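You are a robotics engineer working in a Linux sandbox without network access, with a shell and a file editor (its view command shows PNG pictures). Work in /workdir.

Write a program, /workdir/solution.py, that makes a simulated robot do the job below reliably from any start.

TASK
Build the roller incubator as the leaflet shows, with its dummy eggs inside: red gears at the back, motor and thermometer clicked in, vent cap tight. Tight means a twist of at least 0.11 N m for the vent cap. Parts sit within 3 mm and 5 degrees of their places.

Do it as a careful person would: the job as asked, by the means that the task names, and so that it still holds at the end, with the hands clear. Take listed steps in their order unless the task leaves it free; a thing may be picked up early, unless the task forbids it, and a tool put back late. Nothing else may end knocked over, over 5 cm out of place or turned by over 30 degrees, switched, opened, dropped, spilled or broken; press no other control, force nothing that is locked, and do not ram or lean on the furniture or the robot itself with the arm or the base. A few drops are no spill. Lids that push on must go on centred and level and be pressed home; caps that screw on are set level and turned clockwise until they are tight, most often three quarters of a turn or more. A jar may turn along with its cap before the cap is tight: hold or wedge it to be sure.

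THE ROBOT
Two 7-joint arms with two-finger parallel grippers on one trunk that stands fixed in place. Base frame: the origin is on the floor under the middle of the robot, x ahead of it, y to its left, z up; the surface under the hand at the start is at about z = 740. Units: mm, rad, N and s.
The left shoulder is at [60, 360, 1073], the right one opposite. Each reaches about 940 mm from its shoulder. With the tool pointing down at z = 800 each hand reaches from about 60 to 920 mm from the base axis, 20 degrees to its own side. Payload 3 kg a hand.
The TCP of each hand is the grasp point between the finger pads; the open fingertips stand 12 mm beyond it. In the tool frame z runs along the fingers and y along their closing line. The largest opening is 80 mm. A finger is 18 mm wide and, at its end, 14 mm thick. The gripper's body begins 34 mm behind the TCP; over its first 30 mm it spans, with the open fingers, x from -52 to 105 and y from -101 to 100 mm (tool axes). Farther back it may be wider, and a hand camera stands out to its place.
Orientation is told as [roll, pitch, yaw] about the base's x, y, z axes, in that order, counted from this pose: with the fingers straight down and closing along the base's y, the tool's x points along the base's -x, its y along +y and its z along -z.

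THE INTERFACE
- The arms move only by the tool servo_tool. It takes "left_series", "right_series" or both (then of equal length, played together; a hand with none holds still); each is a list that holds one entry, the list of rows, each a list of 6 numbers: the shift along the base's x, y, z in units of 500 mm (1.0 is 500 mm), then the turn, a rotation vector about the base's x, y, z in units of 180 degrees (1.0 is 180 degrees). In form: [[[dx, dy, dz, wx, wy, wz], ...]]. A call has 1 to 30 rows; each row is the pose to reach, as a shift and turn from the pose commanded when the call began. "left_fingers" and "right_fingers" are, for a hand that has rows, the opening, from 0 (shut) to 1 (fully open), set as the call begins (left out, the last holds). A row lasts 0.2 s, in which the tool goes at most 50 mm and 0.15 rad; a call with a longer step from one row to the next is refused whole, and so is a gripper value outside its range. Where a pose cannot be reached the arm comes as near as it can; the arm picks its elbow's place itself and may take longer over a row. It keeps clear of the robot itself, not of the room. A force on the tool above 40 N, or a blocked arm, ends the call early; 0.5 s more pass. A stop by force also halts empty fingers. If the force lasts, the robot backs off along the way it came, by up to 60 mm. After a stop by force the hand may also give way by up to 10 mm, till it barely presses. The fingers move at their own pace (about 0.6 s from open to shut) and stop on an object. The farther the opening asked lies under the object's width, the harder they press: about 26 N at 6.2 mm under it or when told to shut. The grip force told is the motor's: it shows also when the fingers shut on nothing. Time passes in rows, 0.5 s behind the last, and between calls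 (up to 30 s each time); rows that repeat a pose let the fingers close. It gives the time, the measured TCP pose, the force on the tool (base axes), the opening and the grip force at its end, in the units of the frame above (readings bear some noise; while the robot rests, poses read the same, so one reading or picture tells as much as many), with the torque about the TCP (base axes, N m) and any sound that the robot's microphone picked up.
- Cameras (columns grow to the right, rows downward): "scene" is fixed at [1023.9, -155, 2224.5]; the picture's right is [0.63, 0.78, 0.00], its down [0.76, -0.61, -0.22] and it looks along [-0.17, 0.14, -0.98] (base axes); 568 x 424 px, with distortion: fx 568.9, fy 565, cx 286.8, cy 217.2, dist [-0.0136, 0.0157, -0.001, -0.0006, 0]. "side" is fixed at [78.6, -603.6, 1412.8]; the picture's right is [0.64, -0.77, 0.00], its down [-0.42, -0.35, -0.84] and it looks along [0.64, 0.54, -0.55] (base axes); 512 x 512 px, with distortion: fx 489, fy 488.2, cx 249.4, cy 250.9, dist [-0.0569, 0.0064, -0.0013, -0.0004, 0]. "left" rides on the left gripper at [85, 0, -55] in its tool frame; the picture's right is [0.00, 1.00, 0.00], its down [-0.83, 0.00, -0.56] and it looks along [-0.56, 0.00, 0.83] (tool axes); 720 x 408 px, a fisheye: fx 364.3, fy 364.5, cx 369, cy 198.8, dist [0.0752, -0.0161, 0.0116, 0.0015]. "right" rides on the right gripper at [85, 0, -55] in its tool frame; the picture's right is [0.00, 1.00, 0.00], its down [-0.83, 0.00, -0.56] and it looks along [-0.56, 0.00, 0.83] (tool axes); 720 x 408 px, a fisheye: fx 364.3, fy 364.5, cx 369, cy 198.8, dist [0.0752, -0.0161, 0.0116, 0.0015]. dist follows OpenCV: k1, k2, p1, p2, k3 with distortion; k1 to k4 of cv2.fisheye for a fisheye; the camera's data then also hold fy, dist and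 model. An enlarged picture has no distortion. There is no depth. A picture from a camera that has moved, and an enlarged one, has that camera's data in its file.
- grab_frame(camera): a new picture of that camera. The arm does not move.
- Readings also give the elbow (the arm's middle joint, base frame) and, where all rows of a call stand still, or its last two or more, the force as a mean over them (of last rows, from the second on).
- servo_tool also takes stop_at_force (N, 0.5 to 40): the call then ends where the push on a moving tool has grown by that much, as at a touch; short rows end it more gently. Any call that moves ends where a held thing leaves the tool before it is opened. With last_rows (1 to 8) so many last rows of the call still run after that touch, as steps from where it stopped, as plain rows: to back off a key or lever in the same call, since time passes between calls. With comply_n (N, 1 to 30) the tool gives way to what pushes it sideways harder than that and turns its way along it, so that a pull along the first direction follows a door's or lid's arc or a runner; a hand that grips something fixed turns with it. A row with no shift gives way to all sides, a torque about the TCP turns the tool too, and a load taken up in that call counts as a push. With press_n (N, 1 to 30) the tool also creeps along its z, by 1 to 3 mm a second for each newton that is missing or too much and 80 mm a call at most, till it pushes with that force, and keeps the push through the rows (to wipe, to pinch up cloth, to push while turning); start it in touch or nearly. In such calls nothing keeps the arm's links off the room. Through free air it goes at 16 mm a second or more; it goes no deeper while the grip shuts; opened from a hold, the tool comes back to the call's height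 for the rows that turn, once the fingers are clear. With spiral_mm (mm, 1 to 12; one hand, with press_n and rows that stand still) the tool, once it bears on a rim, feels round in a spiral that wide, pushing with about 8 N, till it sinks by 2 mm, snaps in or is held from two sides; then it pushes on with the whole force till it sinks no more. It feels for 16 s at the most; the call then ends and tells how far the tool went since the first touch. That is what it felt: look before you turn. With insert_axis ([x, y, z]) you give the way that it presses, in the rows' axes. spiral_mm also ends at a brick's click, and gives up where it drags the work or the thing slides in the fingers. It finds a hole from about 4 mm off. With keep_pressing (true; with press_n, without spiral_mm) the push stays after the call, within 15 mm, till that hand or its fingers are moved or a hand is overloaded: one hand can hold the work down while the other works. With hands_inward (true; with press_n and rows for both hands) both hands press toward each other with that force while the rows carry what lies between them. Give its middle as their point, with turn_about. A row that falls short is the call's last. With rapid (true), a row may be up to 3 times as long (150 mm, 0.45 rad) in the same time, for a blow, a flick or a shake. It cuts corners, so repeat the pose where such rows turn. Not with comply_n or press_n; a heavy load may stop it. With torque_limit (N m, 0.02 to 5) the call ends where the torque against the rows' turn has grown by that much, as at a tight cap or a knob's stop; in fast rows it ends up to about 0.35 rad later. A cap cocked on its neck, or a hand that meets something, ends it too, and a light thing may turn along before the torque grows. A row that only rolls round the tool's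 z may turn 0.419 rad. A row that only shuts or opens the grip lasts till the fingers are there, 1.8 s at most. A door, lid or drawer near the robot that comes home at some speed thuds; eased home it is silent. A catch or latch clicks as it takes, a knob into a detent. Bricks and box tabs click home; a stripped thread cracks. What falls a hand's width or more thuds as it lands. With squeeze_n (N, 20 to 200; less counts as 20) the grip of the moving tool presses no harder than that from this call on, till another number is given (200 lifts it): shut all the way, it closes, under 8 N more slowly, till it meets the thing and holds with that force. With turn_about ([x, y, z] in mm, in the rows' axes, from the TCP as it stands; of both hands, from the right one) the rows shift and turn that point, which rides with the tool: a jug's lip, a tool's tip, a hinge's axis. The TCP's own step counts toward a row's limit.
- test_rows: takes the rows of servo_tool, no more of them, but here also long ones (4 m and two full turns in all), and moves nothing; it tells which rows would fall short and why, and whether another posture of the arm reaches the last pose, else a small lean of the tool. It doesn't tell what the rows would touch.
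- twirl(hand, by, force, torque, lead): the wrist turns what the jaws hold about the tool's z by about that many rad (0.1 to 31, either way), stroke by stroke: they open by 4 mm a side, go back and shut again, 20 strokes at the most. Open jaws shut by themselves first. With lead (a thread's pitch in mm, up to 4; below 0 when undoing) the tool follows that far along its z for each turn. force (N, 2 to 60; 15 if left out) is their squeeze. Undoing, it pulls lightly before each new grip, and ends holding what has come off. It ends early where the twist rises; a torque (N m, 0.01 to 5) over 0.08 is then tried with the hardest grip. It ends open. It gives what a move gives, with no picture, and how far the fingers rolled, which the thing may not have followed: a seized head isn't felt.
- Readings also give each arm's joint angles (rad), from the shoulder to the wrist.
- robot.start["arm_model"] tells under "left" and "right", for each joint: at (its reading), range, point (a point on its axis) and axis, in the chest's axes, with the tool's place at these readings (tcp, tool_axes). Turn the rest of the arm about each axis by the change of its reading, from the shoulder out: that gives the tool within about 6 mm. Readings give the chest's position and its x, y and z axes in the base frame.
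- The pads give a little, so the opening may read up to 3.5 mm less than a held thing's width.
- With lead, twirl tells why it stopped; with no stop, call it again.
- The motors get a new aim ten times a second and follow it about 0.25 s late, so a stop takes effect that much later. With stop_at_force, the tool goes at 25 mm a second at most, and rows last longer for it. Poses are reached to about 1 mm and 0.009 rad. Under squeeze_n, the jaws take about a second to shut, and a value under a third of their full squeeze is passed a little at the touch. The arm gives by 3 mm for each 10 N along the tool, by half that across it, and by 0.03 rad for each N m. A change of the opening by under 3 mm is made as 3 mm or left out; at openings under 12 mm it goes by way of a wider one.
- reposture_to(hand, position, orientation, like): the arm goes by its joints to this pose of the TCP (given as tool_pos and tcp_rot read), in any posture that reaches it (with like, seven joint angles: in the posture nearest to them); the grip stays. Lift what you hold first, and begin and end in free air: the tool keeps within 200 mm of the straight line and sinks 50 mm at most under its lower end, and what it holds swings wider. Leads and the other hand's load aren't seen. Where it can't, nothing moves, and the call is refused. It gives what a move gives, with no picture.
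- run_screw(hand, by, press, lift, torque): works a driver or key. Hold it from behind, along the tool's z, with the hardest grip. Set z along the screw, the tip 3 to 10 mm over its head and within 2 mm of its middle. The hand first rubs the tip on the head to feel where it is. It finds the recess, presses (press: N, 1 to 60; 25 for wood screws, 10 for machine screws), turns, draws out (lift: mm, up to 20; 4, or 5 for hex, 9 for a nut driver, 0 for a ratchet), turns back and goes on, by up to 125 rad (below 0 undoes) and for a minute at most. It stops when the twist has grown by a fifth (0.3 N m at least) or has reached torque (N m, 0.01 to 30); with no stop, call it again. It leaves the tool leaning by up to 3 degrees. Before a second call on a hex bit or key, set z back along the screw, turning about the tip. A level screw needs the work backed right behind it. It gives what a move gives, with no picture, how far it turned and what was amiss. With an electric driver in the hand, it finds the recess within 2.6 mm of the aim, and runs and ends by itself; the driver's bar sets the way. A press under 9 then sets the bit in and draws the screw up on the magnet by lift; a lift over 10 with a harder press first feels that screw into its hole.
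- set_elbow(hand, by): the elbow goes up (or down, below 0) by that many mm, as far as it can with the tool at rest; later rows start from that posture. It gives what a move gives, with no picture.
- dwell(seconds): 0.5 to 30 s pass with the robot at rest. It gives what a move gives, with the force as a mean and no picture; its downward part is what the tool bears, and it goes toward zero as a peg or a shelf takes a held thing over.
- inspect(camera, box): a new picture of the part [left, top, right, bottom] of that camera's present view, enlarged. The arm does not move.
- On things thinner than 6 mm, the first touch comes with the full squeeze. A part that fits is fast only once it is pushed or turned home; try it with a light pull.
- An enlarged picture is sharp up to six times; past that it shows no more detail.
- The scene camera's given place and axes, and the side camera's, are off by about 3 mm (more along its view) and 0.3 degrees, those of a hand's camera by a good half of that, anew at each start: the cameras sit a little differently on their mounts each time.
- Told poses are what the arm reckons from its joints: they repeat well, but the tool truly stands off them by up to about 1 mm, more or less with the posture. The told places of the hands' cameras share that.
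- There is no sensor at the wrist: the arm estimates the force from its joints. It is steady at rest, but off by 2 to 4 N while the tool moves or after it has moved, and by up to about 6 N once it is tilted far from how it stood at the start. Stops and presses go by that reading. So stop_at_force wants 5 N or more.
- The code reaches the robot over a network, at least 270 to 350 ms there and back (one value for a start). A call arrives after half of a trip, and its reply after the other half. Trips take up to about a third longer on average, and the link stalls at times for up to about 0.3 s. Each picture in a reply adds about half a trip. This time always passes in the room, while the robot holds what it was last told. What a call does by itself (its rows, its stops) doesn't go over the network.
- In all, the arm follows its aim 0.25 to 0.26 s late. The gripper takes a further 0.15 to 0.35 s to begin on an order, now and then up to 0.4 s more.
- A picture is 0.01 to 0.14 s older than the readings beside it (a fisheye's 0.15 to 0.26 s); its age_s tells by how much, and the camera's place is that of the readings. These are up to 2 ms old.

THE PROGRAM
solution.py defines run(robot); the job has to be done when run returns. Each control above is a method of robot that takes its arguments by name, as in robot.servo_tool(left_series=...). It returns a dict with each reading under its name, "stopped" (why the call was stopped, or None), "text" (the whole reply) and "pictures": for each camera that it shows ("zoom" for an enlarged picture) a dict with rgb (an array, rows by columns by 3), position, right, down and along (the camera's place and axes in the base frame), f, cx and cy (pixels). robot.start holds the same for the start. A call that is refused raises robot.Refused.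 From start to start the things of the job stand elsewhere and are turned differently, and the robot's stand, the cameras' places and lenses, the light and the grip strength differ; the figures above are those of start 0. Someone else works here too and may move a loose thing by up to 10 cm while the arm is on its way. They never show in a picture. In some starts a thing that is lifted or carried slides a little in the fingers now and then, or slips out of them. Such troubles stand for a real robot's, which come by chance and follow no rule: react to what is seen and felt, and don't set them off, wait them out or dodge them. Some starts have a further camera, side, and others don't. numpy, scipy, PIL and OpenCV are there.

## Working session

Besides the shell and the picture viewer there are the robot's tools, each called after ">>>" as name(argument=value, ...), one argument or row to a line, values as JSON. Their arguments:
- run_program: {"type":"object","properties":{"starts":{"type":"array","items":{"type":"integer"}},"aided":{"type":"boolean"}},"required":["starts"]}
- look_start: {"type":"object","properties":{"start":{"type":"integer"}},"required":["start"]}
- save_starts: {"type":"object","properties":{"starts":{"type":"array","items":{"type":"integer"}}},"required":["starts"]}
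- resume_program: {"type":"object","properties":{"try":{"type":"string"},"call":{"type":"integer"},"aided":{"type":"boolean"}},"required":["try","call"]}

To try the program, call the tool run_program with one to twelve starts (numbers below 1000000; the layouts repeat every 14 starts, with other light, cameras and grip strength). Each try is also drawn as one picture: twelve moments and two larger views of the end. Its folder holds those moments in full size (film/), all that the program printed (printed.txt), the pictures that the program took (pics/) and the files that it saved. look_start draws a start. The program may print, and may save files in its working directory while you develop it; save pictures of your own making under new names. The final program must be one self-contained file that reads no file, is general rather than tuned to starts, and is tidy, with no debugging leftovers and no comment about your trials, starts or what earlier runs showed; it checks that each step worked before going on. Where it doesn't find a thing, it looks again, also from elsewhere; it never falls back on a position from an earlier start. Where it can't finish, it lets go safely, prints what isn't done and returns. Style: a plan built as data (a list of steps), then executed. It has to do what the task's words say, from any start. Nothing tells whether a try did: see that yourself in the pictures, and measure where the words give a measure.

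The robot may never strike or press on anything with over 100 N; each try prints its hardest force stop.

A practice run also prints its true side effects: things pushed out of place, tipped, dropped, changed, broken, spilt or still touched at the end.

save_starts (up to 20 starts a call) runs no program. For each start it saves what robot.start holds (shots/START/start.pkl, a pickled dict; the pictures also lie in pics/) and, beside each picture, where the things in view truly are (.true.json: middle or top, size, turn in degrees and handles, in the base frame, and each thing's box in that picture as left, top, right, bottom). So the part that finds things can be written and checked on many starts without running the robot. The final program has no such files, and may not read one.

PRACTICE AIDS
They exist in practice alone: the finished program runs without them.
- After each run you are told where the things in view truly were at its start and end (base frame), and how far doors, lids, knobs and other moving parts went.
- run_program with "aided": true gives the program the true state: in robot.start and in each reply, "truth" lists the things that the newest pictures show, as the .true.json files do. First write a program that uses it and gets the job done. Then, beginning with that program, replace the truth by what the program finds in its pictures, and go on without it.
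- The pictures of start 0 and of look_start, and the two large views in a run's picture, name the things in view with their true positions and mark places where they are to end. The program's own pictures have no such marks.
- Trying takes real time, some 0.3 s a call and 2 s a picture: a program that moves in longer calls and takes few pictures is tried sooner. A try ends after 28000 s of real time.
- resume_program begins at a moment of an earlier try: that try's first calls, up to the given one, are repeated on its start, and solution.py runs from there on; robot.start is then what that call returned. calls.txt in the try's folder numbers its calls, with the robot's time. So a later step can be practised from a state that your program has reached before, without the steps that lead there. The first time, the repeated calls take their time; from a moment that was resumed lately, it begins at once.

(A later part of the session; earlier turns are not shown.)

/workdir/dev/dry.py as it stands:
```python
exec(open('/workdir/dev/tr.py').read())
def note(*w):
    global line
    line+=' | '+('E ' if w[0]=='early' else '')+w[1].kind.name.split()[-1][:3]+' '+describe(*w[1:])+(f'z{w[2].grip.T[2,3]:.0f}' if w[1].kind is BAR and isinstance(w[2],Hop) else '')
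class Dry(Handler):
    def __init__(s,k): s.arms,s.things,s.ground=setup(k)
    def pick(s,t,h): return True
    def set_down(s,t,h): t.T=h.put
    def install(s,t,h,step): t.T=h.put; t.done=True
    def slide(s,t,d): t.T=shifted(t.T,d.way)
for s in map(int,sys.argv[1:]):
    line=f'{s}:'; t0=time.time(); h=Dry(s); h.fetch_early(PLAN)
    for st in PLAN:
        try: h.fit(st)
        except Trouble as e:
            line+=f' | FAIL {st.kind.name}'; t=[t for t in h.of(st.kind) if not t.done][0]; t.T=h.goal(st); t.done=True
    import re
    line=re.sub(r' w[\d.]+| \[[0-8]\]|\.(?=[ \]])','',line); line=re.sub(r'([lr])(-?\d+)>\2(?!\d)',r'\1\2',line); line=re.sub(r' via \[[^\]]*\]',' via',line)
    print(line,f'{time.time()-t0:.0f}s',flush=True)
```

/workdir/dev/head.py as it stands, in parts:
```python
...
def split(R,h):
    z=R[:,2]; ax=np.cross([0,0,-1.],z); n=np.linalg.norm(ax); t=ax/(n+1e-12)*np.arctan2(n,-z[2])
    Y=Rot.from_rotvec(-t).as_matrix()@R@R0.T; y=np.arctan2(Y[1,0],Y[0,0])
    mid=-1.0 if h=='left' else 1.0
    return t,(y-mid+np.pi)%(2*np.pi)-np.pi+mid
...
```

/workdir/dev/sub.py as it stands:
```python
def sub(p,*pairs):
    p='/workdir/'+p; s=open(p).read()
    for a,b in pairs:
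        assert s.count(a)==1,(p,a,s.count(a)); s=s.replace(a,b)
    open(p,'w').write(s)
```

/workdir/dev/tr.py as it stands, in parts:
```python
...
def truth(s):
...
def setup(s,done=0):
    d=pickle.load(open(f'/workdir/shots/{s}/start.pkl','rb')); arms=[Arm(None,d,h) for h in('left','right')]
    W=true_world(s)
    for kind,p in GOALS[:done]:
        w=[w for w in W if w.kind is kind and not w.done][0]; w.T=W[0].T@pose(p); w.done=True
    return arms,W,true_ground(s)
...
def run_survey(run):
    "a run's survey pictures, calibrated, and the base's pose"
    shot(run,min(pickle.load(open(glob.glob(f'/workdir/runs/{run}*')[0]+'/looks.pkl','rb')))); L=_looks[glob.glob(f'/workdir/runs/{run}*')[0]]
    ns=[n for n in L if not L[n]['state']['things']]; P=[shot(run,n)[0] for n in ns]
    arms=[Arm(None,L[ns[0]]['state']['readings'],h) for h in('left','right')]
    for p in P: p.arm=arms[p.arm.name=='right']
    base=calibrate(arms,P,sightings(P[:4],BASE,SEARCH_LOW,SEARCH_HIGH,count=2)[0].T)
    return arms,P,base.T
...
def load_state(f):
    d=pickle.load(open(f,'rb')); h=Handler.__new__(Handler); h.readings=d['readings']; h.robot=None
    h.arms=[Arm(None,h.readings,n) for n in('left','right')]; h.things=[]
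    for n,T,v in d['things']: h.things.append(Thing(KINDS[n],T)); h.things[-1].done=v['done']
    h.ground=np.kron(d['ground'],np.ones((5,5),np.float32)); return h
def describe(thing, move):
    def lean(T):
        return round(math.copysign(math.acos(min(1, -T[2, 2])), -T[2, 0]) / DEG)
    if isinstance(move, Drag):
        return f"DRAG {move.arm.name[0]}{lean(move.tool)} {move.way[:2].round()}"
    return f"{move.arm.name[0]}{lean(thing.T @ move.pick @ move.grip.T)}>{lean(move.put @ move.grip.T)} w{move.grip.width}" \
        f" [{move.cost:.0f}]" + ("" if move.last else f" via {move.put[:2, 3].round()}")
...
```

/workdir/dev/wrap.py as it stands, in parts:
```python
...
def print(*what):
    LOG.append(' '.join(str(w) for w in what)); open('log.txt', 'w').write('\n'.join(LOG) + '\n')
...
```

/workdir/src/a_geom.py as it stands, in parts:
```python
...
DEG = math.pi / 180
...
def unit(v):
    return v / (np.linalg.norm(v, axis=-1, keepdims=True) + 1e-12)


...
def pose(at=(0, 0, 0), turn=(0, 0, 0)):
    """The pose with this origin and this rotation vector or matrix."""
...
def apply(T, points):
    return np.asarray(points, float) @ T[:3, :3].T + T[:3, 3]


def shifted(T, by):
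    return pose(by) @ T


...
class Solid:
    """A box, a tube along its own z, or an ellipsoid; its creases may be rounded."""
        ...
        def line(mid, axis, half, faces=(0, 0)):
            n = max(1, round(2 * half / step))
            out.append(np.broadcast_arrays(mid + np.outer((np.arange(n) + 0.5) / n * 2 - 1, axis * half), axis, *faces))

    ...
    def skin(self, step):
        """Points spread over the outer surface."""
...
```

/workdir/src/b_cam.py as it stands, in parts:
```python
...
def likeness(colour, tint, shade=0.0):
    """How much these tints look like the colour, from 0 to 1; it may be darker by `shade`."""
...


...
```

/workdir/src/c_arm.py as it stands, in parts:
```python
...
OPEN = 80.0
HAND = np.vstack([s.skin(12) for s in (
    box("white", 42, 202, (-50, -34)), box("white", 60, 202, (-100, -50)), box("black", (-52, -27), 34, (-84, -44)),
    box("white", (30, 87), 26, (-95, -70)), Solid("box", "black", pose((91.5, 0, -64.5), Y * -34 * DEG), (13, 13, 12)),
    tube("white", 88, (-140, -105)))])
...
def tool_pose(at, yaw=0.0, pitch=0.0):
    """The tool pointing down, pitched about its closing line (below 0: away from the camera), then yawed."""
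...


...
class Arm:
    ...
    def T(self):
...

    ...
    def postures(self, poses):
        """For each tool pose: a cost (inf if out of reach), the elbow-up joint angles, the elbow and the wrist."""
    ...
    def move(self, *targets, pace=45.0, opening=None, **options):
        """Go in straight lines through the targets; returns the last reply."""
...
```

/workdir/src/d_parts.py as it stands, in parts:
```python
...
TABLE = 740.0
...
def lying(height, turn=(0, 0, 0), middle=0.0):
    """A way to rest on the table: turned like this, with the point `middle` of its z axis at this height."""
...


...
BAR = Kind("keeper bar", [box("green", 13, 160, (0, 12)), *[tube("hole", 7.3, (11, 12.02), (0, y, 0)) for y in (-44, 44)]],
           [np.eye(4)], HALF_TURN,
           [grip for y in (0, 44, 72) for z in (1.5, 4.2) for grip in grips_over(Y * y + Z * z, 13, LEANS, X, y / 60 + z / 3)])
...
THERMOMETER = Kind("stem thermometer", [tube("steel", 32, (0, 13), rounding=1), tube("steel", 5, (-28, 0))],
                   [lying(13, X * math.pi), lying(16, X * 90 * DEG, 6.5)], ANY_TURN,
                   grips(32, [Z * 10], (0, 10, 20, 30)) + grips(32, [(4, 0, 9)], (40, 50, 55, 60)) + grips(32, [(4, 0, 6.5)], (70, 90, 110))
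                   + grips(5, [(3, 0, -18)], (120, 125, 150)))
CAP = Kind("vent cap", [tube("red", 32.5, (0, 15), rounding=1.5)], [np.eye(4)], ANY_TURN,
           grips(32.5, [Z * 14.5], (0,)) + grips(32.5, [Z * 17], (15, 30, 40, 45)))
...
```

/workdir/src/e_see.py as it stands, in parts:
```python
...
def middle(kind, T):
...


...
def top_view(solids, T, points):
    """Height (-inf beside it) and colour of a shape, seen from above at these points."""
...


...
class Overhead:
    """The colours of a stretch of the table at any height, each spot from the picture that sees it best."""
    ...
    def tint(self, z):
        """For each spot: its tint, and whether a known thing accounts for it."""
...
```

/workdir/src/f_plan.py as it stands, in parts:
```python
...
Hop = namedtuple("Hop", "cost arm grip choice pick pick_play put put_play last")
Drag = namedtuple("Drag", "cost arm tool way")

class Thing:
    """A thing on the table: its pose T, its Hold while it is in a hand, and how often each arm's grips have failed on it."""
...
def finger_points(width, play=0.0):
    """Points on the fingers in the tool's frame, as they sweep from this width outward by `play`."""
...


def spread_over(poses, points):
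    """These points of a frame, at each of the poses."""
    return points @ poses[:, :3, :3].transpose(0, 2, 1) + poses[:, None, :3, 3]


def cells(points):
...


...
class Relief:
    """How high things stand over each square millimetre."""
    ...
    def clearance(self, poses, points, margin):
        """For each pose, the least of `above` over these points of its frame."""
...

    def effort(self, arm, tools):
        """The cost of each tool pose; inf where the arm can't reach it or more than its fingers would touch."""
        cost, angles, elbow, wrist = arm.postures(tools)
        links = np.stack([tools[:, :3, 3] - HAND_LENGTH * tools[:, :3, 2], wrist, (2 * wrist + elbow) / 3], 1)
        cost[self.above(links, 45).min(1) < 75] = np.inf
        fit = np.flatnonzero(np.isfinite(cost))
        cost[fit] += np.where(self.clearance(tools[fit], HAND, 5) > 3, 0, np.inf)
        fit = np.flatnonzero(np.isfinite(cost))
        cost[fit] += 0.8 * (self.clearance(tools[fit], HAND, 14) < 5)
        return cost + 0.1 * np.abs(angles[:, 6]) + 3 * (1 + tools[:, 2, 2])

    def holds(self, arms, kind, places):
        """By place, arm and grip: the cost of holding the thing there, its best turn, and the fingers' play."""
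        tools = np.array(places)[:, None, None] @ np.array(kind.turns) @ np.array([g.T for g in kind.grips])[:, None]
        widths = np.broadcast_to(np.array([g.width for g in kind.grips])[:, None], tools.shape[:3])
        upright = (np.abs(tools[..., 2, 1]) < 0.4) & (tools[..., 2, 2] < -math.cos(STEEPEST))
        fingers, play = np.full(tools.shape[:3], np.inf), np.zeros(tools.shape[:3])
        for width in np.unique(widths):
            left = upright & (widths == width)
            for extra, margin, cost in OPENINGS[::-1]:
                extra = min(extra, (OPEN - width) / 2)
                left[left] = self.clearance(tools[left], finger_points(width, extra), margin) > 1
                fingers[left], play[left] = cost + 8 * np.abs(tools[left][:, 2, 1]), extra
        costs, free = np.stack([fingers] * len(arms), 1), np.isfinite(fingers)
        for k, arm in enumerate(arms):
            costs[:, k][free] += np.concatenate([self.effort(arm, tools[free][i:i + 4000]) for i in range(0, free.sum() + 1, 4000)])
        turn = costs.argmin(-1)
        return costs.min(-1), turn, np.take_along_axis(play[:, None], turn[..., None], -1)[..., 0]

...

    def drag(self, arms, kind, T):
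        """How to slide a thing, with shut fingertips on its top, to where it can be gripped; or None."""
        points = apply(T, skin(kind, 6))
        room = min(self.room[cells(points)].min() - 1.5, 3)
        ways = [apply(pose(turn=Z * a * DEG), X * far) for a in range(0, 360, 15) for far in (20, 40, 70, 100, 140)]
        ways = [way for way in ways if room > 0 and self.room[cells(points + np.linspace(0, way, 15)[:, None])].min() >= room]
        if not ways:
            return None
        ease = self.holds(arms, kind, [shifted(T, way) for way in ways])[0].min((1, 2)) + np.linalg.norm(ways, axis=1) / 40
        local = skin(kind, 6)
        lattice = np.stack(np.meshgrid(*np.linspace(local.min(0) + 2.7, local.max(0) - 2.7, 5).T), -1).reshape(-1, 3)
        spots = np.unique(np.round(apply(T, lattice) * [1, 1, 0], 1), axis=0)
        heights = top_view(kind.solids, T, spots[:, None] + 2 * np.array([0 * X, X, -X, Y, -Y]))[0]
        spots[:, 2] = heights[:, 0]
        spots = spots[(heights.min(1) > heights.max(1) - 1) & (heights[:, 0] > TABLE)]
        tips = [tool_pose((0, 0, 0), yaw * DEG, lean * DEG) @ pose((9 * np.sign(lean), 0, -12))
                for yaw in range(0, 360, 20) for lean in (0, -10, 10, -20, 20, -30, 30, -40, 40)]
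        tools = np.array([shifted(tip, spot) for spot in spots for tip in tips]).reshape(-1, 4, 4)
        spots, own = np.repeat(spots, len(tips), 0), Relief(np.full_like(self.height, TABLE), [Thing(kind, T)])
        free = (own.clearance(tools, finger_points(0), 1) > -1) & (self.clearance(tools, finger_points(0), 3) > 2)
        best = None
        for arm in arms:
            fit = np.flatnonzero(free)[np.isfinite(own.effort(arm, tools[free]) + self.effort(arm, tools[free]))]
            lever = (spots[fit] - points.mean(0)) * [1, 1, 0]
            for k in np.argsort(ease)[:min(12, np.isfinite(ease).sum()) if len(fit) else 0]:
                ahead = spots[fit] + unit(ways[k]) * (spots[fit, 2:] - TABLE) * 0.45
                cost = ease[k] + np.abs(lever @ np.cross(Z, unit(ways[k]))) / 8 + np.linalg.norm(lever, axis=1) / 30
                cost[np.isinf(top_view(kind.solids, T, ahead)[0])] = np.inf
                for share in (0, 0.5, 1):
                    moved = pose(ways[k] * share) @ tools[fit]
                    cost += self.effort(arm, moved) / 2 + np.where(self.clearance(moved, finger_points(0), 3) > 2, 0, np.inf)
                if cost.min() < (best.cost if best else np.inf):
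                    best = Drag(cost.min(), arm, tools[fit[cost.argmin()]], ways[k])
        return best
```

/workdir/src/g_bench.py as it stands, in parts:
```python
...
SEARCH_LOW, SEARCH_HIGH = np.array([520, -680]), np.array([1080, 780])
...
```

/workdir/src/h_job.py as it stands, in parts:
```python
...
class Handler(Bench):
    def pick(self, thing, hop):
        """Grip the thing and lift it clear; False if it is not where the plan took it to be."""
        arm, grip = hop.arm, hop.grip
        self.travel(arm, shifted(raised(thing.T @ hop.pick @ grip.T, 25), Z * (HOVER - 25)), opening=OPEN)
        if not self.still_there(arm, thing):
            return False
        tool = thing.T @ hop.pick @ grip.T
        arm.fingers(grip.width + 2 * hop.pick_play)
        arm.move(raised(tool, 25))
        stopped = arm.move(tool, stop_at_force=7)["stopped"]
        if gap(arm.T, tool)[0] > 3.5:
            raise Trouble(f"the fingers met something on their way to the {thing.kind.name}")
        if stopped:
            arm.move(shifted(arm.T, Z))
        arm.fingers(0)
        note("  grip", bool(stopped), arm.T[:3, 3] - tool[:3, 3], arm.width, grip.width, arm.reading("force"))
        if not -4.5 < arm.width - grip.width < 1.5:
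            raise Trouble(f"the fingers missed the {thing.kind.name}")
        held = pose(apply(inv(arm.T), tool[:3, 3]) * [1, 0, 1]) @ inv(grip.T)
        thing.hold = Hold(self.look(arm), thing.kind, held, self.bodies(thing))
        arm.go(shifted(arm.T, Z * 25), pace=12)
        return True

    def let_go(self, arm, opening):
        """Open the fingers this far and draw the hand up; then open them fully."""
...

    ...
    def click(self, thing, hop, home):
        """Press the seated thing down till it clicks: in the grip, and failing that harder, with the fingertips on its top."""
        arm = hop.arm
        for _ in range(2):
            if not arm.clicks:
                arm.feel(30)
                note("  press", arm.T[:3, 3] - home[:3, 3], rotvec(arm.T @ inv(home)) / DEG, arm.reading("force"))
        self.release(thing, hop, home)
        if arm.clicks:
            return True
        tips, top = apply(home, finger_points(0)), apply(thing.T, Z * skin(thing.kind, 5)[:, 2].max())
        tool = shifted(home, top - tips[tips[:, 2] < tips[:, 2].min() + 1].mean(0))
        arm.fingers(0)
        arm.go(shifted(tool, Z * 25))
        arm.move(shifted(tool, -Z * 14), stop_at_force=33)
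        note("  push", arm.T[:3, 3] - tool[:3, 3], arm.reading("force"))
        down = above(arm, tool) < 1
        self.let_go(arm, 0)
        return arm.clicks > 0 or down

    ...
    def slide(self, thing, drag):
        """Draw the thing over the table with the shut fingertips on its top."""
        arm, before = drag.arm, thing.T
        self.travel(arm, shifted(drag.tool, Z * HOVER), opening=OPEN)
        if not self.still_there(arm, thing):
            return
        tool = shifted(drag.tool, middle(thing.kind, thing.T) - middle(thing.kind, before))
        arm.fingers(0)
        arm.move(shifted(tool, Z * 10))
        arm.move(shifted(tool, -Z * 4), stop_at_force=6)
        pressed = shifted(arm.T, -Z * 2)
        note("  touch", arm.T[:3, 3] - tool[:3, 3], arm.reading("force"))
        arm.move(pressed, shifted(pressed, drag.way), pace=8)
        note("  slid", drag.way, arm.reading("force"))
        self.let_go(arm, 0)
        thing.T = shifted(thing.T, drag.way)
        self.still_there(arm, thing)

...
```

View /workdir/shots/1/pics/000_scene.png

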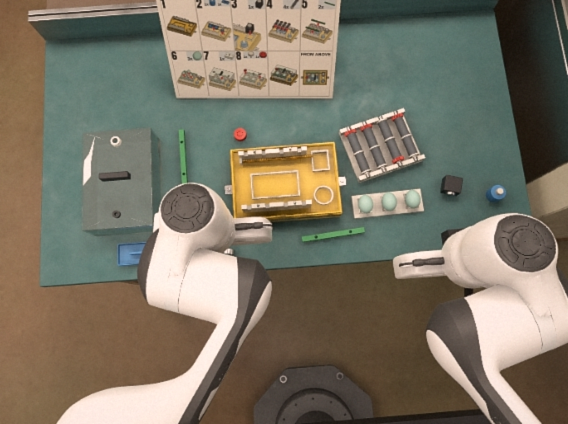

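```bash
cd /workdir; export OMP_NUM_THREADS=1 OPENBLAS_NUM_THREADS=1; cp -r src src_015; cat > /tmp/e1.py <<'E'
exec(open('/workdir/dev/sub.py').read())
s=open('src/f_plan.py').read()
i=s.index('    def drag(self, arms, kind, T):')
s=s[:i]+'''    def drag(self, arms, kind, T):
        """How to slide a thing, with a fingertip on its top, to where it can be gripped; or None."""
        points, own = apply(T, skin(kind, 6)), Relief(np.full_like(self.height, TABLE), [Thing(kind, T)])
        room, ways = np.clip(self.room[cells(points)].min() - 1.5, 0.5, 3), []
        for heading, far in itertools.product(range(0, 360, 15), (20, 40, 70, 100, 140)):
            way = apply(pose(turn=Z * heading * DEG), X * far)
            swept = cells(points + np.linspace(0, way, 15)[:, None])
            if np.all((self.room[swept] >= room) | (own.room[swept] < 1.5)):
                ways.append(way)
        if not ways:
            return None
        ease = self.holds(arms, kind, [shifted(T, way) for way in ways])[0].min((1, 2)) + np.linalg.norm(ways, axis=1) / 40
        drags, spots = [], flat_spots(kind, T)
        for opening, tips in ((0, fingertips([0], 20, 10)), (OPEN, fingertips([-OPEN / 2 - 7, OPEN / 2 + 7], 10, 5))):
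            tools, touch = np.array([pose(spot) @ tips for spot in spots]).reshape(-1, 4, 4), np.repeat(spots, len(tips), 0)
            fingers = finger_points(opening)
            free = np.flatnonzero((own.clearance(tools, fingers, 1) > -1) & (self.clearance(tools, fingers, 3) > 2))
            for arm in arms:
                fit = free[np.isfinite(self.effort(arm, tools[free]))]
                fit = fit[np.isfinite(own.effort(arm, tools[fit]))]
                fit = fit[::1 + len(fit) // 1500]
                lever = (touch[fit] - points.mean(0)) * [1, 1, 0]
                for k in np.argsort(ease)[:min(12, np.isfinite(ease).sum()) if len(fit) else 0]:
                    ahead = touch[fit] + unit(ways[k]) * (touch[fit, 2:] - TABLE) * 0.45
                    cost = ease[k] + np.abs(lever @ np.cross(Z, unit(ways[k]))) / 8 + np.linalg.norm(lever, axis=1) / 30
                    cost[np.isinf(top_view(kind.solids, T, ahead)[0])] = np.inf
                    for share in np.linspace(0, 1, 4):
                        moved = pose(ways[k] * share) @ tools[fit]
                        cost += self.effort(arm, moved) * 0.4 + np.where(self.clearance(moved, fingers, 3) > 2, 0, np.inf)
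                    if np.isfinite(cost.min()):
                        drags.append(Drag(cost.min(), arm, tools[fit[cost.argmin()]], opening, ways[k]))
            if drags:
                return min(drags, key=lambda drag: drag.cost)
        return None
'''
open('src/f_plan.py','w').write(s)
sub('src/f_plan.py',
('"cost arm tool way"','"cost arm tool opening way"'),
('''def spread_over(poses''','''def fingertips(offsets, yaw_step, lean_step):
    """Tool poses that touch the origin with the lowest edge of a fingertip, this far along the closing line."""
    return np.array([tool_pose((0, 0, 0), yaw * DEG, lean * DEG) @ pose((9 * np.sign(lean), offset, -12)) for offset in offsets
                     for yaw in range(0, 360, yaw_step) for lean in range(-40, 41, lean_step)])


def flat_spots(kind, T):
    """Points spread over the level parts of a thing's top."""
    local = skin(kind, 6)
    lattice = np.stack(np.meshgrid(*np.linspace(local.min(0) + 2.7, local.max(0) - 2.7, 5).T), -1).reshape(-1, 3)
    spots = np.unique(np.round(apply(T, lattice) * [1, 1, 0], 1), axis=0)
    heights = top_view(kind.solids, T, spots[:, None] + 2 * np.array([0 * X, X, -X, Y, -Y]))[0]
    spots[:, 2] = heights[:, 0]
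    return spots[(heights.min(1) > heights.max(1) - 1) & (heights[:, 0] > TABLE)]


def spread_over(poses'''),
('''        cost, angles, elbow, wrist = arm.postures(tools)
''','''        if len(tools) > 4000:
            return np.concatenate([self.effort(arm, tools[i:i + 4000]) for i in range(0, len(tools), 4000)])
        cost, angles, elbow, wrist = arm.postures(tools)
'''),
('''np.concatenate([self.effort(arm, tools[free][i:i + 4000]) for i in range(0, free.sum() + 1, 4000)])''','self.effort(arm, tools[free])'))
sub('src/d_parts.py',('lying(16, X * 90 * DEG, 6.5)','lying(16, X * 93 * DEG, 6.5)'))
sub('src/h_job.py',('''        arm.fingers(0)
        arm.move(shifted(tool, Z * 10))''','''        arm.fingers(drag.opening)
        arm.move(shifted(tool, Z * 10))'''),
('''        self.let_go(arm, 0)
        thing.T = shifted''','''        self.let_go(arm, drag.opening)
        thing.T = shifted'''),
('with the shut fingertips on its top.','with a fingertip on its top.'))
E
python3 /tmp/e1.py; sed -i 's/return f"DRAG {move.arm.name\[0\]}{lean(move.tool)} /return f"DRAG{move.opening:.0f} {move.arm.name[0]}{lean(move.tool)} /' dev/tr.py dev/wrap.py; timeout 560 python3 dev/dry.py 1 0 6
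```

```text
1: | E bar DRAG0 l-40 [-140    0] | pot r0 | pan l10 | mot r30>-60 | rol r10 | rol r10 | rol r14>10 | rol r0 [10] via | rol l0 | bar l-20 [10]z19 | bar l30 [12] viaz16 | bar r20z16 | egg r-30 | egg r20 | egg r10 | cov l0 | the r30>-60 | FAIL vent cap 13s
0: | E bar DRAG0 r0 [-40   0] | pot r0 | pan l0 | mot r35>-55 | rol r10 | rol r10 | rol r14>10 | rol r0 [10] via | rol r-20 | bar l30z16 | bar l-30 [11] viaz16 | bar l-20z16 | egg r-30 | egg r-20 | egg r5 | cov l10 | the l0>-3 via | the r-43>50 | cap l0 18s
6: | pot r0 | pan l0 | mot r30>-60 | rol r10 | rol r0 | rol r10 | rol r0 [9] via | rol l0 | bar l-30z16 | cov l30 via | bar l-30 [11] viaz16 | bar l-20z16 | egg r-30 | egg r20 | egg r5 | cov l0 | the l-60>27 [11] via | the l-53>40 | cap l30 via | cap l0 14s
```

```bash
cd /workdir; export OMP_NUM_THREADS=1 OPENBLAS_NUM_THREADS=1; cat > /tmp/t21.py <<'E'
exec(open('/workdir/dev/tr.py').read())
arms,W,G=setup(1); cap=[w for w in W if w.kind is CAP][0]
bar=[w for w in W if w.kind is BAR and w.T[0,3]>800][0]; bar.T=shifted(bar.T,-X*140)
R=Relief(G,[w for w in W if w is not cap]); a=arms[0]; T=cap.T
own = Relief(np.full_like(R.height, TABLE), [Thing(CAP, T)])
spots=flat_spots(CAP,T); print(spots-T[:3,3])
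tips=fingertips([-47,47],10,5); tools=np.array([pose(s)@tips for s in spots]).reshape(-1,4,4); touch=np.repeat(spots,len(tips),0); F=finger_points(80)
free=np.flatnonzero((own.clearance(tools,F,1)>-1)&(R.clearance(tools,F,3)>2)); print(len(tools),len(free))
fit=free[np.isfinite(R.effort(a,tools[free]))]; print(len(fit))
for i in fit: print(touch[i]-T[:3,3],tools[i][:3,2],tools[i][:3,3],own.effort(a,tools[i][None]),R.clearance(tools[i][None],HAND,5))
for d in (20,40,70,100,140):
  print(d,[round(float(R.holds(arms,CAP,[shifted(T,apply(pose(turn=Z*h*DEG),X*d))])[0].min()),1) for h in (60,75,90,105,120)])
print(R.drag(arms,CAP,T))
E
python3 /tmp/t21.py
```

```text
[[-13.2   0.   15. ]
 [ -6.6  -6.6  15. ]
 [ -6.6   0.   15. ]
 [ -6.6   6.6  15. ]
 [  0.  -13.2  15. ]
 [  0.   -6.6  15. ]
 [  0.    0.   15. ]
 [  0.    6.6  15. ]
 [  0.   13.2  15. ]
 [  6.6  -6.6  15. ]
 [  6.6   0.   15. ]
 [  6.6   6.6  15. ]
 [ 13.2   0.   15. ]]
15912 10452
10
[-13.2   0.   15. ] [ 0.42  0.   -0.91] [899.89 200.   769.68] [1.74] [4.51]
[-6.6  0.  15. ] [ 0.42  0.   -0.91] [906.49 200.   769.68] [2.06] [12.82]
[-6.6  6.6 15. ] [ 0.42 -0.   -0.91] [906.49 206.6  769.68] [2.26] [12.82]
[-6.6  6.6 15. ] [ 0.42  0.   -0.91] [906.49 206.6  769.68] [2.] [12.82]
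[ 0.  0. 15.] [ 0.5   0.   -0.87] [911.79 200.   769.89] [2.04] [7.49]
[ 0.   6.6 15. ] [ 0.5  -0.   -0.87] [911.79 206.6  769.89] [2.24] [7.49]
[ 0.   6.6 15. ] [ 0.5   0.   -0.87] [911.79 206.6  769.89] [1.98] [7.49]
[ 0.  13.2 15. ] [ 0.5  -0.   -0.87] [911.79 213.2  769.89] [2.18] [7.49]
[ 0.  13.2 15. ] [ 0.42  0.07 -0.91] [904.88 213.02 769.68] [2.24] [7.58]
[ 0.  13.2 15. ] [ 0.5   0.   -0.87] [911.79 213.2  769.89] [1.92] [7.49]
20 [inf, inf, inf, inf, inf]
40 [inf, inf, inf, inf, inf]
70 [inf, inf, 3.2, inf, inf]
100 [inf, inf, 2.0, 2.3, 1.8]
140 [inf, inf, inf, 2.1, 0.9]
None
```

```bash
cd /workdir; export OMP_NUM_THREADS=1 OPENBLAS_NUM_THREADS=1; cat >> /tmp/t21.py <<'E'
points=apply(T,skin(CAP,6)); room=3; ways=[]
for heading, far in itertools.product(range(0, 360, 15), (20, 40, 70, 100, 140)):
    way = apply(pose(turn=Z * heading * DEG), X * far); swept = cells(points + np.linspace(0, way, 15)[:, None])
    if np.all((R.room[swept] >= room) | (own.room[swept] < 1.5)): ways.append(way)
ease=R.holds(arms,CAP,[shifted(T,w) for w in ways])[0].min((1,2))+np.linalg.norm(ways,axis=1)/40
for k in np.argsort(ease)[:16]:
    print(ways[k],ease[k],[np.isfinite(R.effort(a,pose(ways[k]*s)@tools[fit])).sum() for s in (0,.33,.67,1)],[np.isfinite(a.postures(pose(ways[k]*s)@tools[fit])[0]).sum() for s in (0,.33,.67,1)])
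print([(w.kind.name,w.T[:2,3].round()) for w in W if w.T[1,3]>100])
E
python3 /tmp/t21.py | tail -17
```

```text
[-50.   86.6   0. ] 4.3414992706844675 [np.int64(10), np.int64(1), np.int64(0), np.int64(0)] [np.int64(10), np.int64(10), np.int64(10), np.int64(10)]
[-70.   121.24   0.  ] 4.3780604062681565 [np.int64(10), np.int64(0), np.int64(0), np.int64(0)] [np.int64(10), np.int64(10), np.int64(10), np.int64(10)]
[  0. 100.   0.] 4.48645965971887 [np.int64(10), np.int64(10), np.int64(0), np.int64(0)] [np.int64(10), np.int64(10), np.int64(10), np.int64(10)]
[-25.88  96.59   0.  ] 4.760669780729658 [np.int64(10), np.int64(1), np.int64(0), np.int64(0)] [np.int64(10), np.int64(10), np.int64(10), np.int64(10)]
[ 0. 70.  0.] 4.955744801351627 [np.int64(10), np.int64(10), np.int64(8), np.int64(0)] [np.int64(10), np.int64(10), np.int64(10), np.int64(10)]
[-36.23 135.23   0.  ] 5.561504931704492 [np.int64(10), np.int64(1), np.int64(0), np.int64(0)] [np.int64(10), np.int64(10), np.int64(10), np.int64(10)]
[20.  0.  0.] inf [np.int64(10), np.int64(1), np.int64(0), np.int64(0)] [np.int64(10), np.int64(1), np.int64(0), np.int64(0)]
[40.  0.  0.] inf [np.int64(10), np.int64(0), np.int64(0), np.int64(0)] [np.int64(10), np.int64(0), np.int64(0), np.int64(0)]
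[60.62 35.    0.  ] inf [np.int64(10), np.int64(0), np.int64(0), np.int64(0)] [np.int64(10), np.int64(0), np.int64(0), np.int64(0)]
[86.6 50.   0. ] inf [np.int64(10), np.int64(0), np.int64(0), np.int64(0)] [np.int64(10), np.int64(0), np.int64(0), np.int64(0)]
[14.14 14.14  0.  ] inf [np.int64(10), np.int64(6), np.int64(0), np.int64(0)] [np.int64(10), np.int64(6), np.int64(0), np.int64(0)]
[28.28 28.28  0.  ] inf [np.int64(10), np.int64(0), np.int64(0), np.int64(0)] [np.int64(10), np.int64(0), np.int64(0), np.int64(0)]
[38.64 10.35  0.  ] inf [np.int64(10), np.int64(0), np.int64(0), np.int64(0)] [np.int64(10), np.int64(0), np.int64(0), np.int64(0)]
[67.61 18.12  0.  ] inf [np.int64(10), np.int64(0), np.int64(0), np.int64(0)] [np.int64(10), np.int64(0), np.int64(0), np.int64(0)]
[70.  0.  0.] inf [np.int64(10), np.int64(0), np.int64(0), np.int64(0)] [np.int64(10), np.int64(0), np.int64(0), np.int64(0)]
[19.32  5.18  0.  ] inf [np.int64(10), np.int64(3), np.int64(0), np.int64(0)] [np.int64(10), np.int64(3), np.int64(0), np.int64(0)]
[('water pan', array([613., 425.])), ('keeper bar', array([716., 306.])), ('incubator cover', array([790., 451.])), ('vent cap', array([910., 153.])), ('thermometer stand', array([643., 249.])), ('stem thermometer', array([578., 199.]))]
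```

```bash
cd /workdir; export OMP_NUM_THREADS=1 OPENBLAS_NUM_THREADS=1; cat > /tmp/e1.py <<'E'
exec(open('/workdir/dev/sub.py').read())
s=open('src/f_plan.py').read()
i=s.index('    def drag(self, arms, kind, T):')
s=s[:i]+'''    def slideways(self, arms, kind, T, own):
        """Costs and shifts by which a thing can slide over the table to where it can be gripped, or toward there."""
        points, ways = apply(T, skin(kind, 6)), [np.zeros(3)]
        room = np.clip(self.room[cells(points)].min() - 1.5, 0.5, 3)
        for heading, far in itertools.product(range(0, 360, 15), (20, 40, 70, 100, 140)):
            way = apply(pose(turn=Z * heading * DEG), X * far)
            swept = cells(points + np.linspace(0, way, 15)[:, None])
            if np.all((self.room[swept] >= room) | (own.room[swept] < 1.5)):
                ways.append(way)
        apart = np.linalg.norm(np.array(ways)[:, None] - ways, axis=-1)
        costs = self.holds(arms, kind, [shifted(T, way) for way in ways])[0].min((1, 2)) + apart[0] / 40
        costs = (costs + apart / 8 + 4 * (apart > 0)).min(1)
        return [(costs[k], ways[k]) for k in np.argsort(costs) if costs[k] < costs[0] - 2]

    def drag(self, arms, kind, T):
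        """How to slide a thing that can't be gripped, with a fingertip on its top; or None."""
        own = Relief(np.full_like(self.height, TABLE), [Thing(kind, T)])
        ways, spots = self.slideways(arms, kind, T, own), flat_spots(kind, T)

        def drags(arm, opening, tips):
            tools, touch = np.array([pose(spot) @ tips for spot in spots]).reshape(-1, 4, 4), np.repeat(spots, len(tips), 0)
            fingers = finger_points(opening)
            fit = np.flatnonzero((own.clearance(tools, fingers, 1) > -1) & (self.clearance(tools, fingers, 3) > 2))
            fit = fit[np.isfinite(self.effort(arm, tools[fit]))]
            fit = fit[np.isfinite(own.effort(arm, tools[fit]))]
            tools, touch = tools[fit[::1 + len(fit) // 1500]], touch[fit[::1 + len(fit) // 1500]]
            lever = (touch - middle(kind, T)) * [1, 1, 0]
            for cost, way in ways if len(fit) else ():
                cost = cost + np.abs(lever @ np.cross(Z, unit(way))) / 8 + np.linalg.norm(lever, axis=1) / 30
                cost[np.isinf(top_view(kind.solids, T, touch + unit(way) * (touch[:, 2:] - TABLE) * 0.45)[0])] = np.inf
                for moved in [pose(way * share) @ tools for share in np.linspace(0, 1, 4)]:
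                    cost += self.effort(arm, moved) * 0.4 + np.where(self.clearance(moved, fingers, 3) > 2, 0, np.inf)
                if np.isfinite(cost.min()):
                    yield Drag(cost.min(), arm, tools[cost.argmin()], opening, way)

        for opening, tips in ((0, fingertips([0], 20, 10)), (OPEN, fingertips([-OPEN / 2 - 7, OPEN / 2 + 7], 10, 5))):
            found = [drag for arm in arms for drag in itertools.islice(drags(arm, opening, tips), 10)]
            if found:
                return min(found, key=lambda drag: drag.cost)
        return None
'''
open('src/f_plan.py','w').write(s)
E
python3 /tmp/e1.py; (timeout 570 python3 dev/dry.py 1 0 2 3 4 5 6 > /tmp/d1.txt 2>&1 &) ; timeout 570 python3 dev/dry.py 7 8 9 10 11 12 13; sleep 20; cat /tmp/d1.txt
```

```text
7: | pot r0 | pan l0 | mot r35>-55 | rol r10 | rol r10 | rol r0 [10] via | rol r-20 | rol r0 [14] via | rol r30 [9] | bar l-30z16 | bar l0z16 | egg l20 | egg r-30 | egg r10 | cov l-40 | the l-55>32 [12] via | the l-53>40 | cap l0 11s
8: | E bar DRAG0 l20 [ -0 -20] | E cov DRAG0 l40 [-19  -5] | pot r10 | pan l10 | mot r35>-55 [9] via | mot l-20 | rol r20 | rol r-20 [10] | rol r0 [11] via | rol l0 | rol r-10 [12] via | rol l0 | bar l-10 [11] viaz18 | bar l-30z16 | bar l-30 [11] viaz16 | bar l-20z16 | egg l5 | egg l20 | egg r-30 | cov l20 | the l-55>32 [12] via | the l-53>40 | cap l0 26s
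9: | E bar DRAG0 l0 [ 0 40] | pot r0 | pan l10 | mot r35>-55 | rol r10 | rol r0 | rol r10 | rol r0 [10] via | rol r-20 | bar l-40z16 | bar r0z16 | egg r20 | egg r10 | egg r10 | cov l10 | the l-55>32 [11] via | the l-53>40 | cap l0 15s
10: | pot r0 | pan l0 | mot r20 [9] via | mot r-55>35 | rol r10 | rol r10 | rol r0 [9] via | rol r-20 | rol r14>10 [14] via | rol r20 | bar l-40z16 | bar r-30 [12] viaz19 | bar r20z16 | egg r-30 | egg r-20 | egg r5 | cov l10 | the l-55>32 [11] via | the l-53>40 | cap l0 12s
11: | E bar DRAG0 l0 [-28  28] | pot r-30 | pan l10 | mot r0 via | mot r-50>40 | rol r10 | rol r0 | rol r0 | rol r0 [9] via | rol r-20 | bar l0 [12] viaz14 | bar l-30z16 | bar l-30 [12] viaz19 | bar l20z16 | egg r-30 | egg r10 | egg r0 | cov l10 | the r-55>32 [11] via | the r-43>50 | cap l30 [9] via | cap l0 20s
12: | E bar DRAG0 l0 [-35  61] | pot r0 | pan l0 | mot r10 [9] via | mot r-55>35 | rol r10 | rol r0 | rol r10 | rol r0 [10] via | rol r-20 | bar l-40z16 | bar r0z16 | egg r20 | egg r20 | egg r5 | cov l10 | the l-55>32 [11] via | the l-53>40 | cap l-15 via | cap l0 16s
13: | pot r20 | pan l10 | mot r-30>60 | rol r10 | rol r0 | rol r10 | rol r0 [10] via | rol r-20 | bar l-30 [9]z19 | bar l-20 [10] viaz16 | bar l-30z16 | egg l20 | egg r-20 | egg r5 | cov l20 via | cov l10 | the l-55>32 [11] via | the l-53>40 | cap l0 7s
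1: | E bar DRAG0 l-40 [-140    0] | E cap DRAG80 l30 [ 0 40] | E cap DRAG0 l30 [ 0 40] | E cap l30 via | pot r0 | pan l10 | mot r30>-60 | rol r10 | rol r10 | rol r14>10 | rol r0 [11] via | rol r-20 | bar l-20 [10]z19 | bar l30 [12] viaz16 | bar r20z16 | egg r-30 | egg r20 | egg r10 | cov l0 | the r30>-60 | cap l0 14s
0: | E bar DRAG0 r0 [-40   0] | pot r0 | pan l0 | mot r35>-55 | rol r10 | rol r10 | rol r14>10 | rol r0 [10] via | rol r-20 | bar l30z16 | bar l-30 [11] viaz16 | bar l-20z16 | egg r-30 | egg r-20 | egg r5 | cov l10 | the l0>-3 via | the r-43>50 | cap l0 17s
2: | pot r0 | pan l0 | mot r-30 [11] via | mot r-55>35 | rol r10 | rol r10 | rol r14>10 | rol r10 [10] via | rol l0 | bar l-40z16 | bar r10 [11] viaz18 | bar r20z16 | egg r20 | egg r20 | egg r10 | cov l20 | the l-55>32 [11] via | the l-53>40 | cap l0 10s
3: | E mot DRAG0 r30 [-70   0] | E cov DRAG0 l40 [-19  -5] | pot r0 | pan l10 | mot r20 [10] via | mot r-50>40 | rol r10 | rol r10 | rol r0 [9] via | rol l0 | rol r0 [11] via | rol l0 | bar l-40z16 | bar r20z16 | egg l20 | egg r-30 | egg r10 | cov l30 [10] via | cov l0 | the l-55>32 [11] via | the l-53>40 | cap l0 17s
4: | E bar DRAG0 r-30 [-20  35] | E bar DRAG0 l0 [-18 -68] | pot r0 | pan l10 | mot r-50>40 | rol r10 | rol r10 | rol r14>10 | rol r-10 [9] via | rol l0 | bar l-20 [12] viaz16 | bar l-30z16 | bar l-20 [11] viaz16 | bar l-30z16 | egg r20 | egg r-20 | egg r5 | cov l0 | the l-55>32 [11] via | the l-53>40 | cap l0 21s
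5: | E cov DRAG0 l20 [-39  10] | pot r0 | pan l30 | mot r0 [9] via | mot r-55>35 | rol r10 | rol r10 | rol r14>10 | rol r0 [9] via | rol l0 | bar l-30z16 | bar l20z16 | egg r20 | egg r-20 | egg r10 | cov l-40 [9] via | cov l0 | the l-55>32 [11] via | the l-53>40 | cap l0 11s
6: | pot r0 | pan l0 | mot r30>-60 | rol r10 | rol r0 | rol r10 | rol r0 [9] via | rol l0 | bar l-30z16 | cov l30 via | bar l-30 [11] viaz16 | bar l-20z16 | egg r-30 | egg r20 | egg r5 | cov l0 | the l-60>27 [11] via | the l-53>40 | cap l30 via | cap l0 14s
```

```bash
cd /workdir; export OMP_NUM_THREADS=1 OPENBLAS_NUM_THREADS=1; ls -d runs/010*; cat > /tmp/t22.py <<'E'
exec(open('/workdir/dev/tr.py').read())
ims=[]
for run in sys.argv[1:]:
    arms,P,B=run_survey(run); h=load_state(f'runs/{run}/state-1.pkl')
    O=[t.body for t in h.things if t.kind is not THERMOMETER]
    v=Overhead(P[:4],SEARCH_LOW,SEARCH_HIGH,O); bare=Relief(h.ground,[])
    t=v.tint(6); odd=np.nan_to_num((1-likeness('table',t))*(1-t[...,3]))*(bare.room[cells(v.floor)]>8)
    b=cv2.GaussianBlur(odd.astype(np.float32),(0,0),4)
    pk=np.argwhere((b>0.15)&(b==cv2.dilate(b,np.ones((25,25)))))
    print(run,sorted([(round(float(b[i,j]),2),v.floor[i,j,:2].round().tolist()) for i,j in pk],reverse=True)[:6],[o['centre'] for o in truth(int(run.split('start')[1])) if 'stem' in o['name']])
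    ims.append(np.uint8(odd[::-1,::-1]*255))
cv2.imwrite('/tmp/s.png',np.vstack([np.hstack(ims[i:i+2]) for i in range(0,len(ims),2)]))
E
python3 /tmp/t22.py 015_start0 014_start0 015_start2 015_start3 015_start8 015_start13
```

```text
runs/010_start0
runs/010_start1
runs/010_start11
runs/010_start2
runs/010_start4
runs/010_start5
runs/010_start8
runs/010_start9
015_start0 [(0.81, [844.0, 320.0]), (0.78, [1010.0, 224.0]), (0.45, [846.0, 244.0]), (0.4, [1078.0, -132.0]), (0.37, [944.0, 284.0]), (0.36, [906.0, 254.0])] [[711.0, 378.0, 762.0]]Traceback (most recent call last):
  File "/tmp/t22.py", line 4, in <module>
    arms,P,B=run_survey(run); h=load_state(f'runs/{run}/state-1.pkl')
                                ~~~~~~~~~~^^^^^^^^^^^^^^^^^^^^^^^^^^^
  File "<string>", line 100, in load_state
FileNotFoundError: [Errno 2] No such file or directory: 'runs/014_start0/state-1.pkl'
```

View /tmp/s.png

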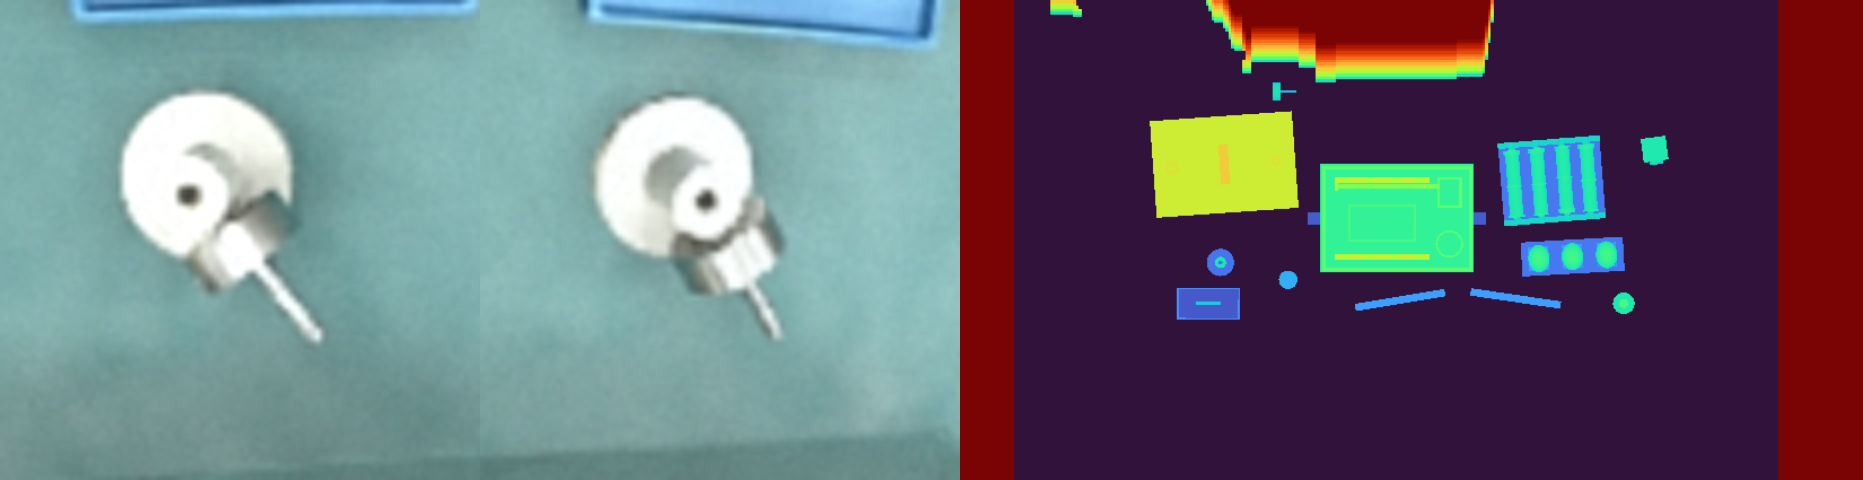

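```bash
cd /workdir; export OMP_NUM_THREADS=1 OPENBLAS_NUM_THREADS=1; cat > /tmp/t22.py <<'E'
exec(open('/workdir/dev/tr.py').read())
ims=[]
for run in sys.argv[1:]:
    arms,P,B=run_survey(run); h=load_state(f'runs/{run}/state-1.pkl')
    O=[([Solid(s.kind,'hidden',s.frame,s.half) for s in t.kind.solids],t.T) for t in h.things if t.kind is not THERMOMETER]
    v=Overhead(P[:4],SEARCH_LOW,SEARCH_HIGH,O); bare=Relief(h.ground,[])
    t=v.tint(6); odd=np.nan_to_num((1-likeness('table',t))*(1-t[...,3]))*(bare.room[cells(v.floor)]>8)
    b=cv2.GaussianBlur(odd.astype(np.float32),(0,0),4)
    pk=np.argwhere((b>0.15)&(b==cv2.dilate(b,np.ones((25,25)))))
    print(run,sorted([(round(float(b[i,j]),2),v.floor[i,j,:2].round().tolist()) for i,j in pk],reverse=True)[:6],[o['centre'] for o in truth(int(run.split('start')[1])) if 'stem' in o['name']])
    ims.append(np.uint8(odd[::-1,::-1]*255))
cv2.imwrite('/tmp/s.png',np.vstack([np.hstack(ims[i:i+2]) for i in range(0,len(ims),2)]))
E
python3 /tmp/t22.py 015_start0 015_start4 015_start2 015_start3 015_start8 015_start13; grep -h "stem thermometer \[" runs/015*/log.txt; grep -h "^ *[0-9]* [a-z ]* \[(" runs/015*/log.txt | sed -E 's/np.float64//g; s/array//g' | awk '{ $1=""; print }' | sed -E 's/\[\(\(?([0-9.]+).*/\1/' | sort | awk '{k=$1" "$2; a[k]=a[k]" "$NF} END {for (k in a) print k, a[k]}'
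```

```text
015_start0 [(0.77, [1010.0, 220.0]), (0.4, [1078.0, -132.0]), (0.21, [712.0, 370.0]), (0.18, [1004.0, -80.0])] [[711.0, 378.0, 762.0]]
015_start4 [(0.68, [674.0, 362.0]), (0.15, [1042.0, -218.0])] [[673.0, 362.0, 760.0]]
015_start2 [(0.57, [1078.0, -186.0]), (0.5, [570.0, 336.0])] [[564.0, 337.0, 760.0]]
015_start3 [(0.68, [626.0, 334.0])] [[626.0, 335.0, 760.0]]
015_start8 [(0.7, [634.0, 372.0])] [[635.0, 373.0, 760.0]]
015_start13 [(0.8, [594.0, 294.0]), (0.66, [1020.0, 224.0])] [[594.0, 293.0, 760.0]]
  23 stem thermometer [(0.64, array([988., 253.])), (0.45, array([1008.,  264.]))]
  23 stem thermometer [(0.87, array([580., 356.])), (0.57, array([579., 359.]))]
  23 stem thermometer [(0.87, array([612., 419.])), (0.54, array([610., 419.]))]
  23 stem thermometer [(0.87, array([593., 293.])), (0.55, array([594., 288.]))]
  23 stem thermometer [(0.85, array([785., 270.])), (0.62, array([784., 269.]))]
  23 stem thermometer [(0.87, array([563., 337.])), (0.57, array([562., 338.]))]
  23 stem thermometer [(0.86, array([626., 335.])), (0.49, array([624., 335.]))]
  23 stem thermometer [(0.85, array([673., 363.])), (0.56, array([671., 351.]))]
  23 stem thermometer [(0.85, array([721., 339.])), (0.57, array([721., 337.]))]
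  23 stem thermometer [(0.87, array([766., 348.])), (0.62, array([765., 346.]))]
  23 stem thermometer [(0.86, array([635., 373.])), (0.53, array([634., 376.]))]
  23 stem thermometer [(0.86, array([735., 250.])), (0.59, array([735., 249.]))]
flat 0.45  0.45
flat 0.36  0.36
egg cradle  0.74 0.74 0.76 0.76 0.76 0.76 0.77 0.77 0.77 0.77 0.77 0.78
flat 0.73  0.73 0.73
water pan  0.75 0.77 0.77 0.79 0.79 0.79 0.79 0.79 0.8 0.81 0.81 0.81
wick pot  0.75 0.75 0.77 0.77 0.77 0.78 0.78 0.78 0.78 0.79 0.8 0.8
thermometer stand  0.77 0.79 0.79 0.8 0.81 0.81 0.81 0.81 0.82 0.82 0.83 0.84
stem thermometer  0.64 0.85 0.85 0.85 0.86 0.86 0.86 0.87 0.87 0.87 0.87 0.87
flat 0.7  0.7
flat 0.67  0.67
keeper bar  0.77 0.8 0.81 0.81 0.82 0.82 0.84 0.84 0.84 0.84 0.84 0.84 0.84 0.85 0.85 0.85 0.85 0.85 0.85 0.86 0.86 0.86 0.86 0.87
incubator cover  0.82 0.83 0.83 0.83 0.83 0.83 0.84 0.84 0.84 0.84 0.85 0.85
flat 0.51  0.51
flat 0.0  0.0
flat 0.52  0.52
vent cap  0.83 0.84 0.84 0.84 0.84 0.84 0.85 0.85 0.85 0.86 0.87 0.87
turning motor  0.81 0.81 0.81 0.82 0.82 0.82 0.82 0.83 0.83 0.84 0.85 0.85
roller rack  0.74 0.75 0.76 0.76 0.77 0.77 0.77 0.78 0.78 0.79 0.8 0.8
```

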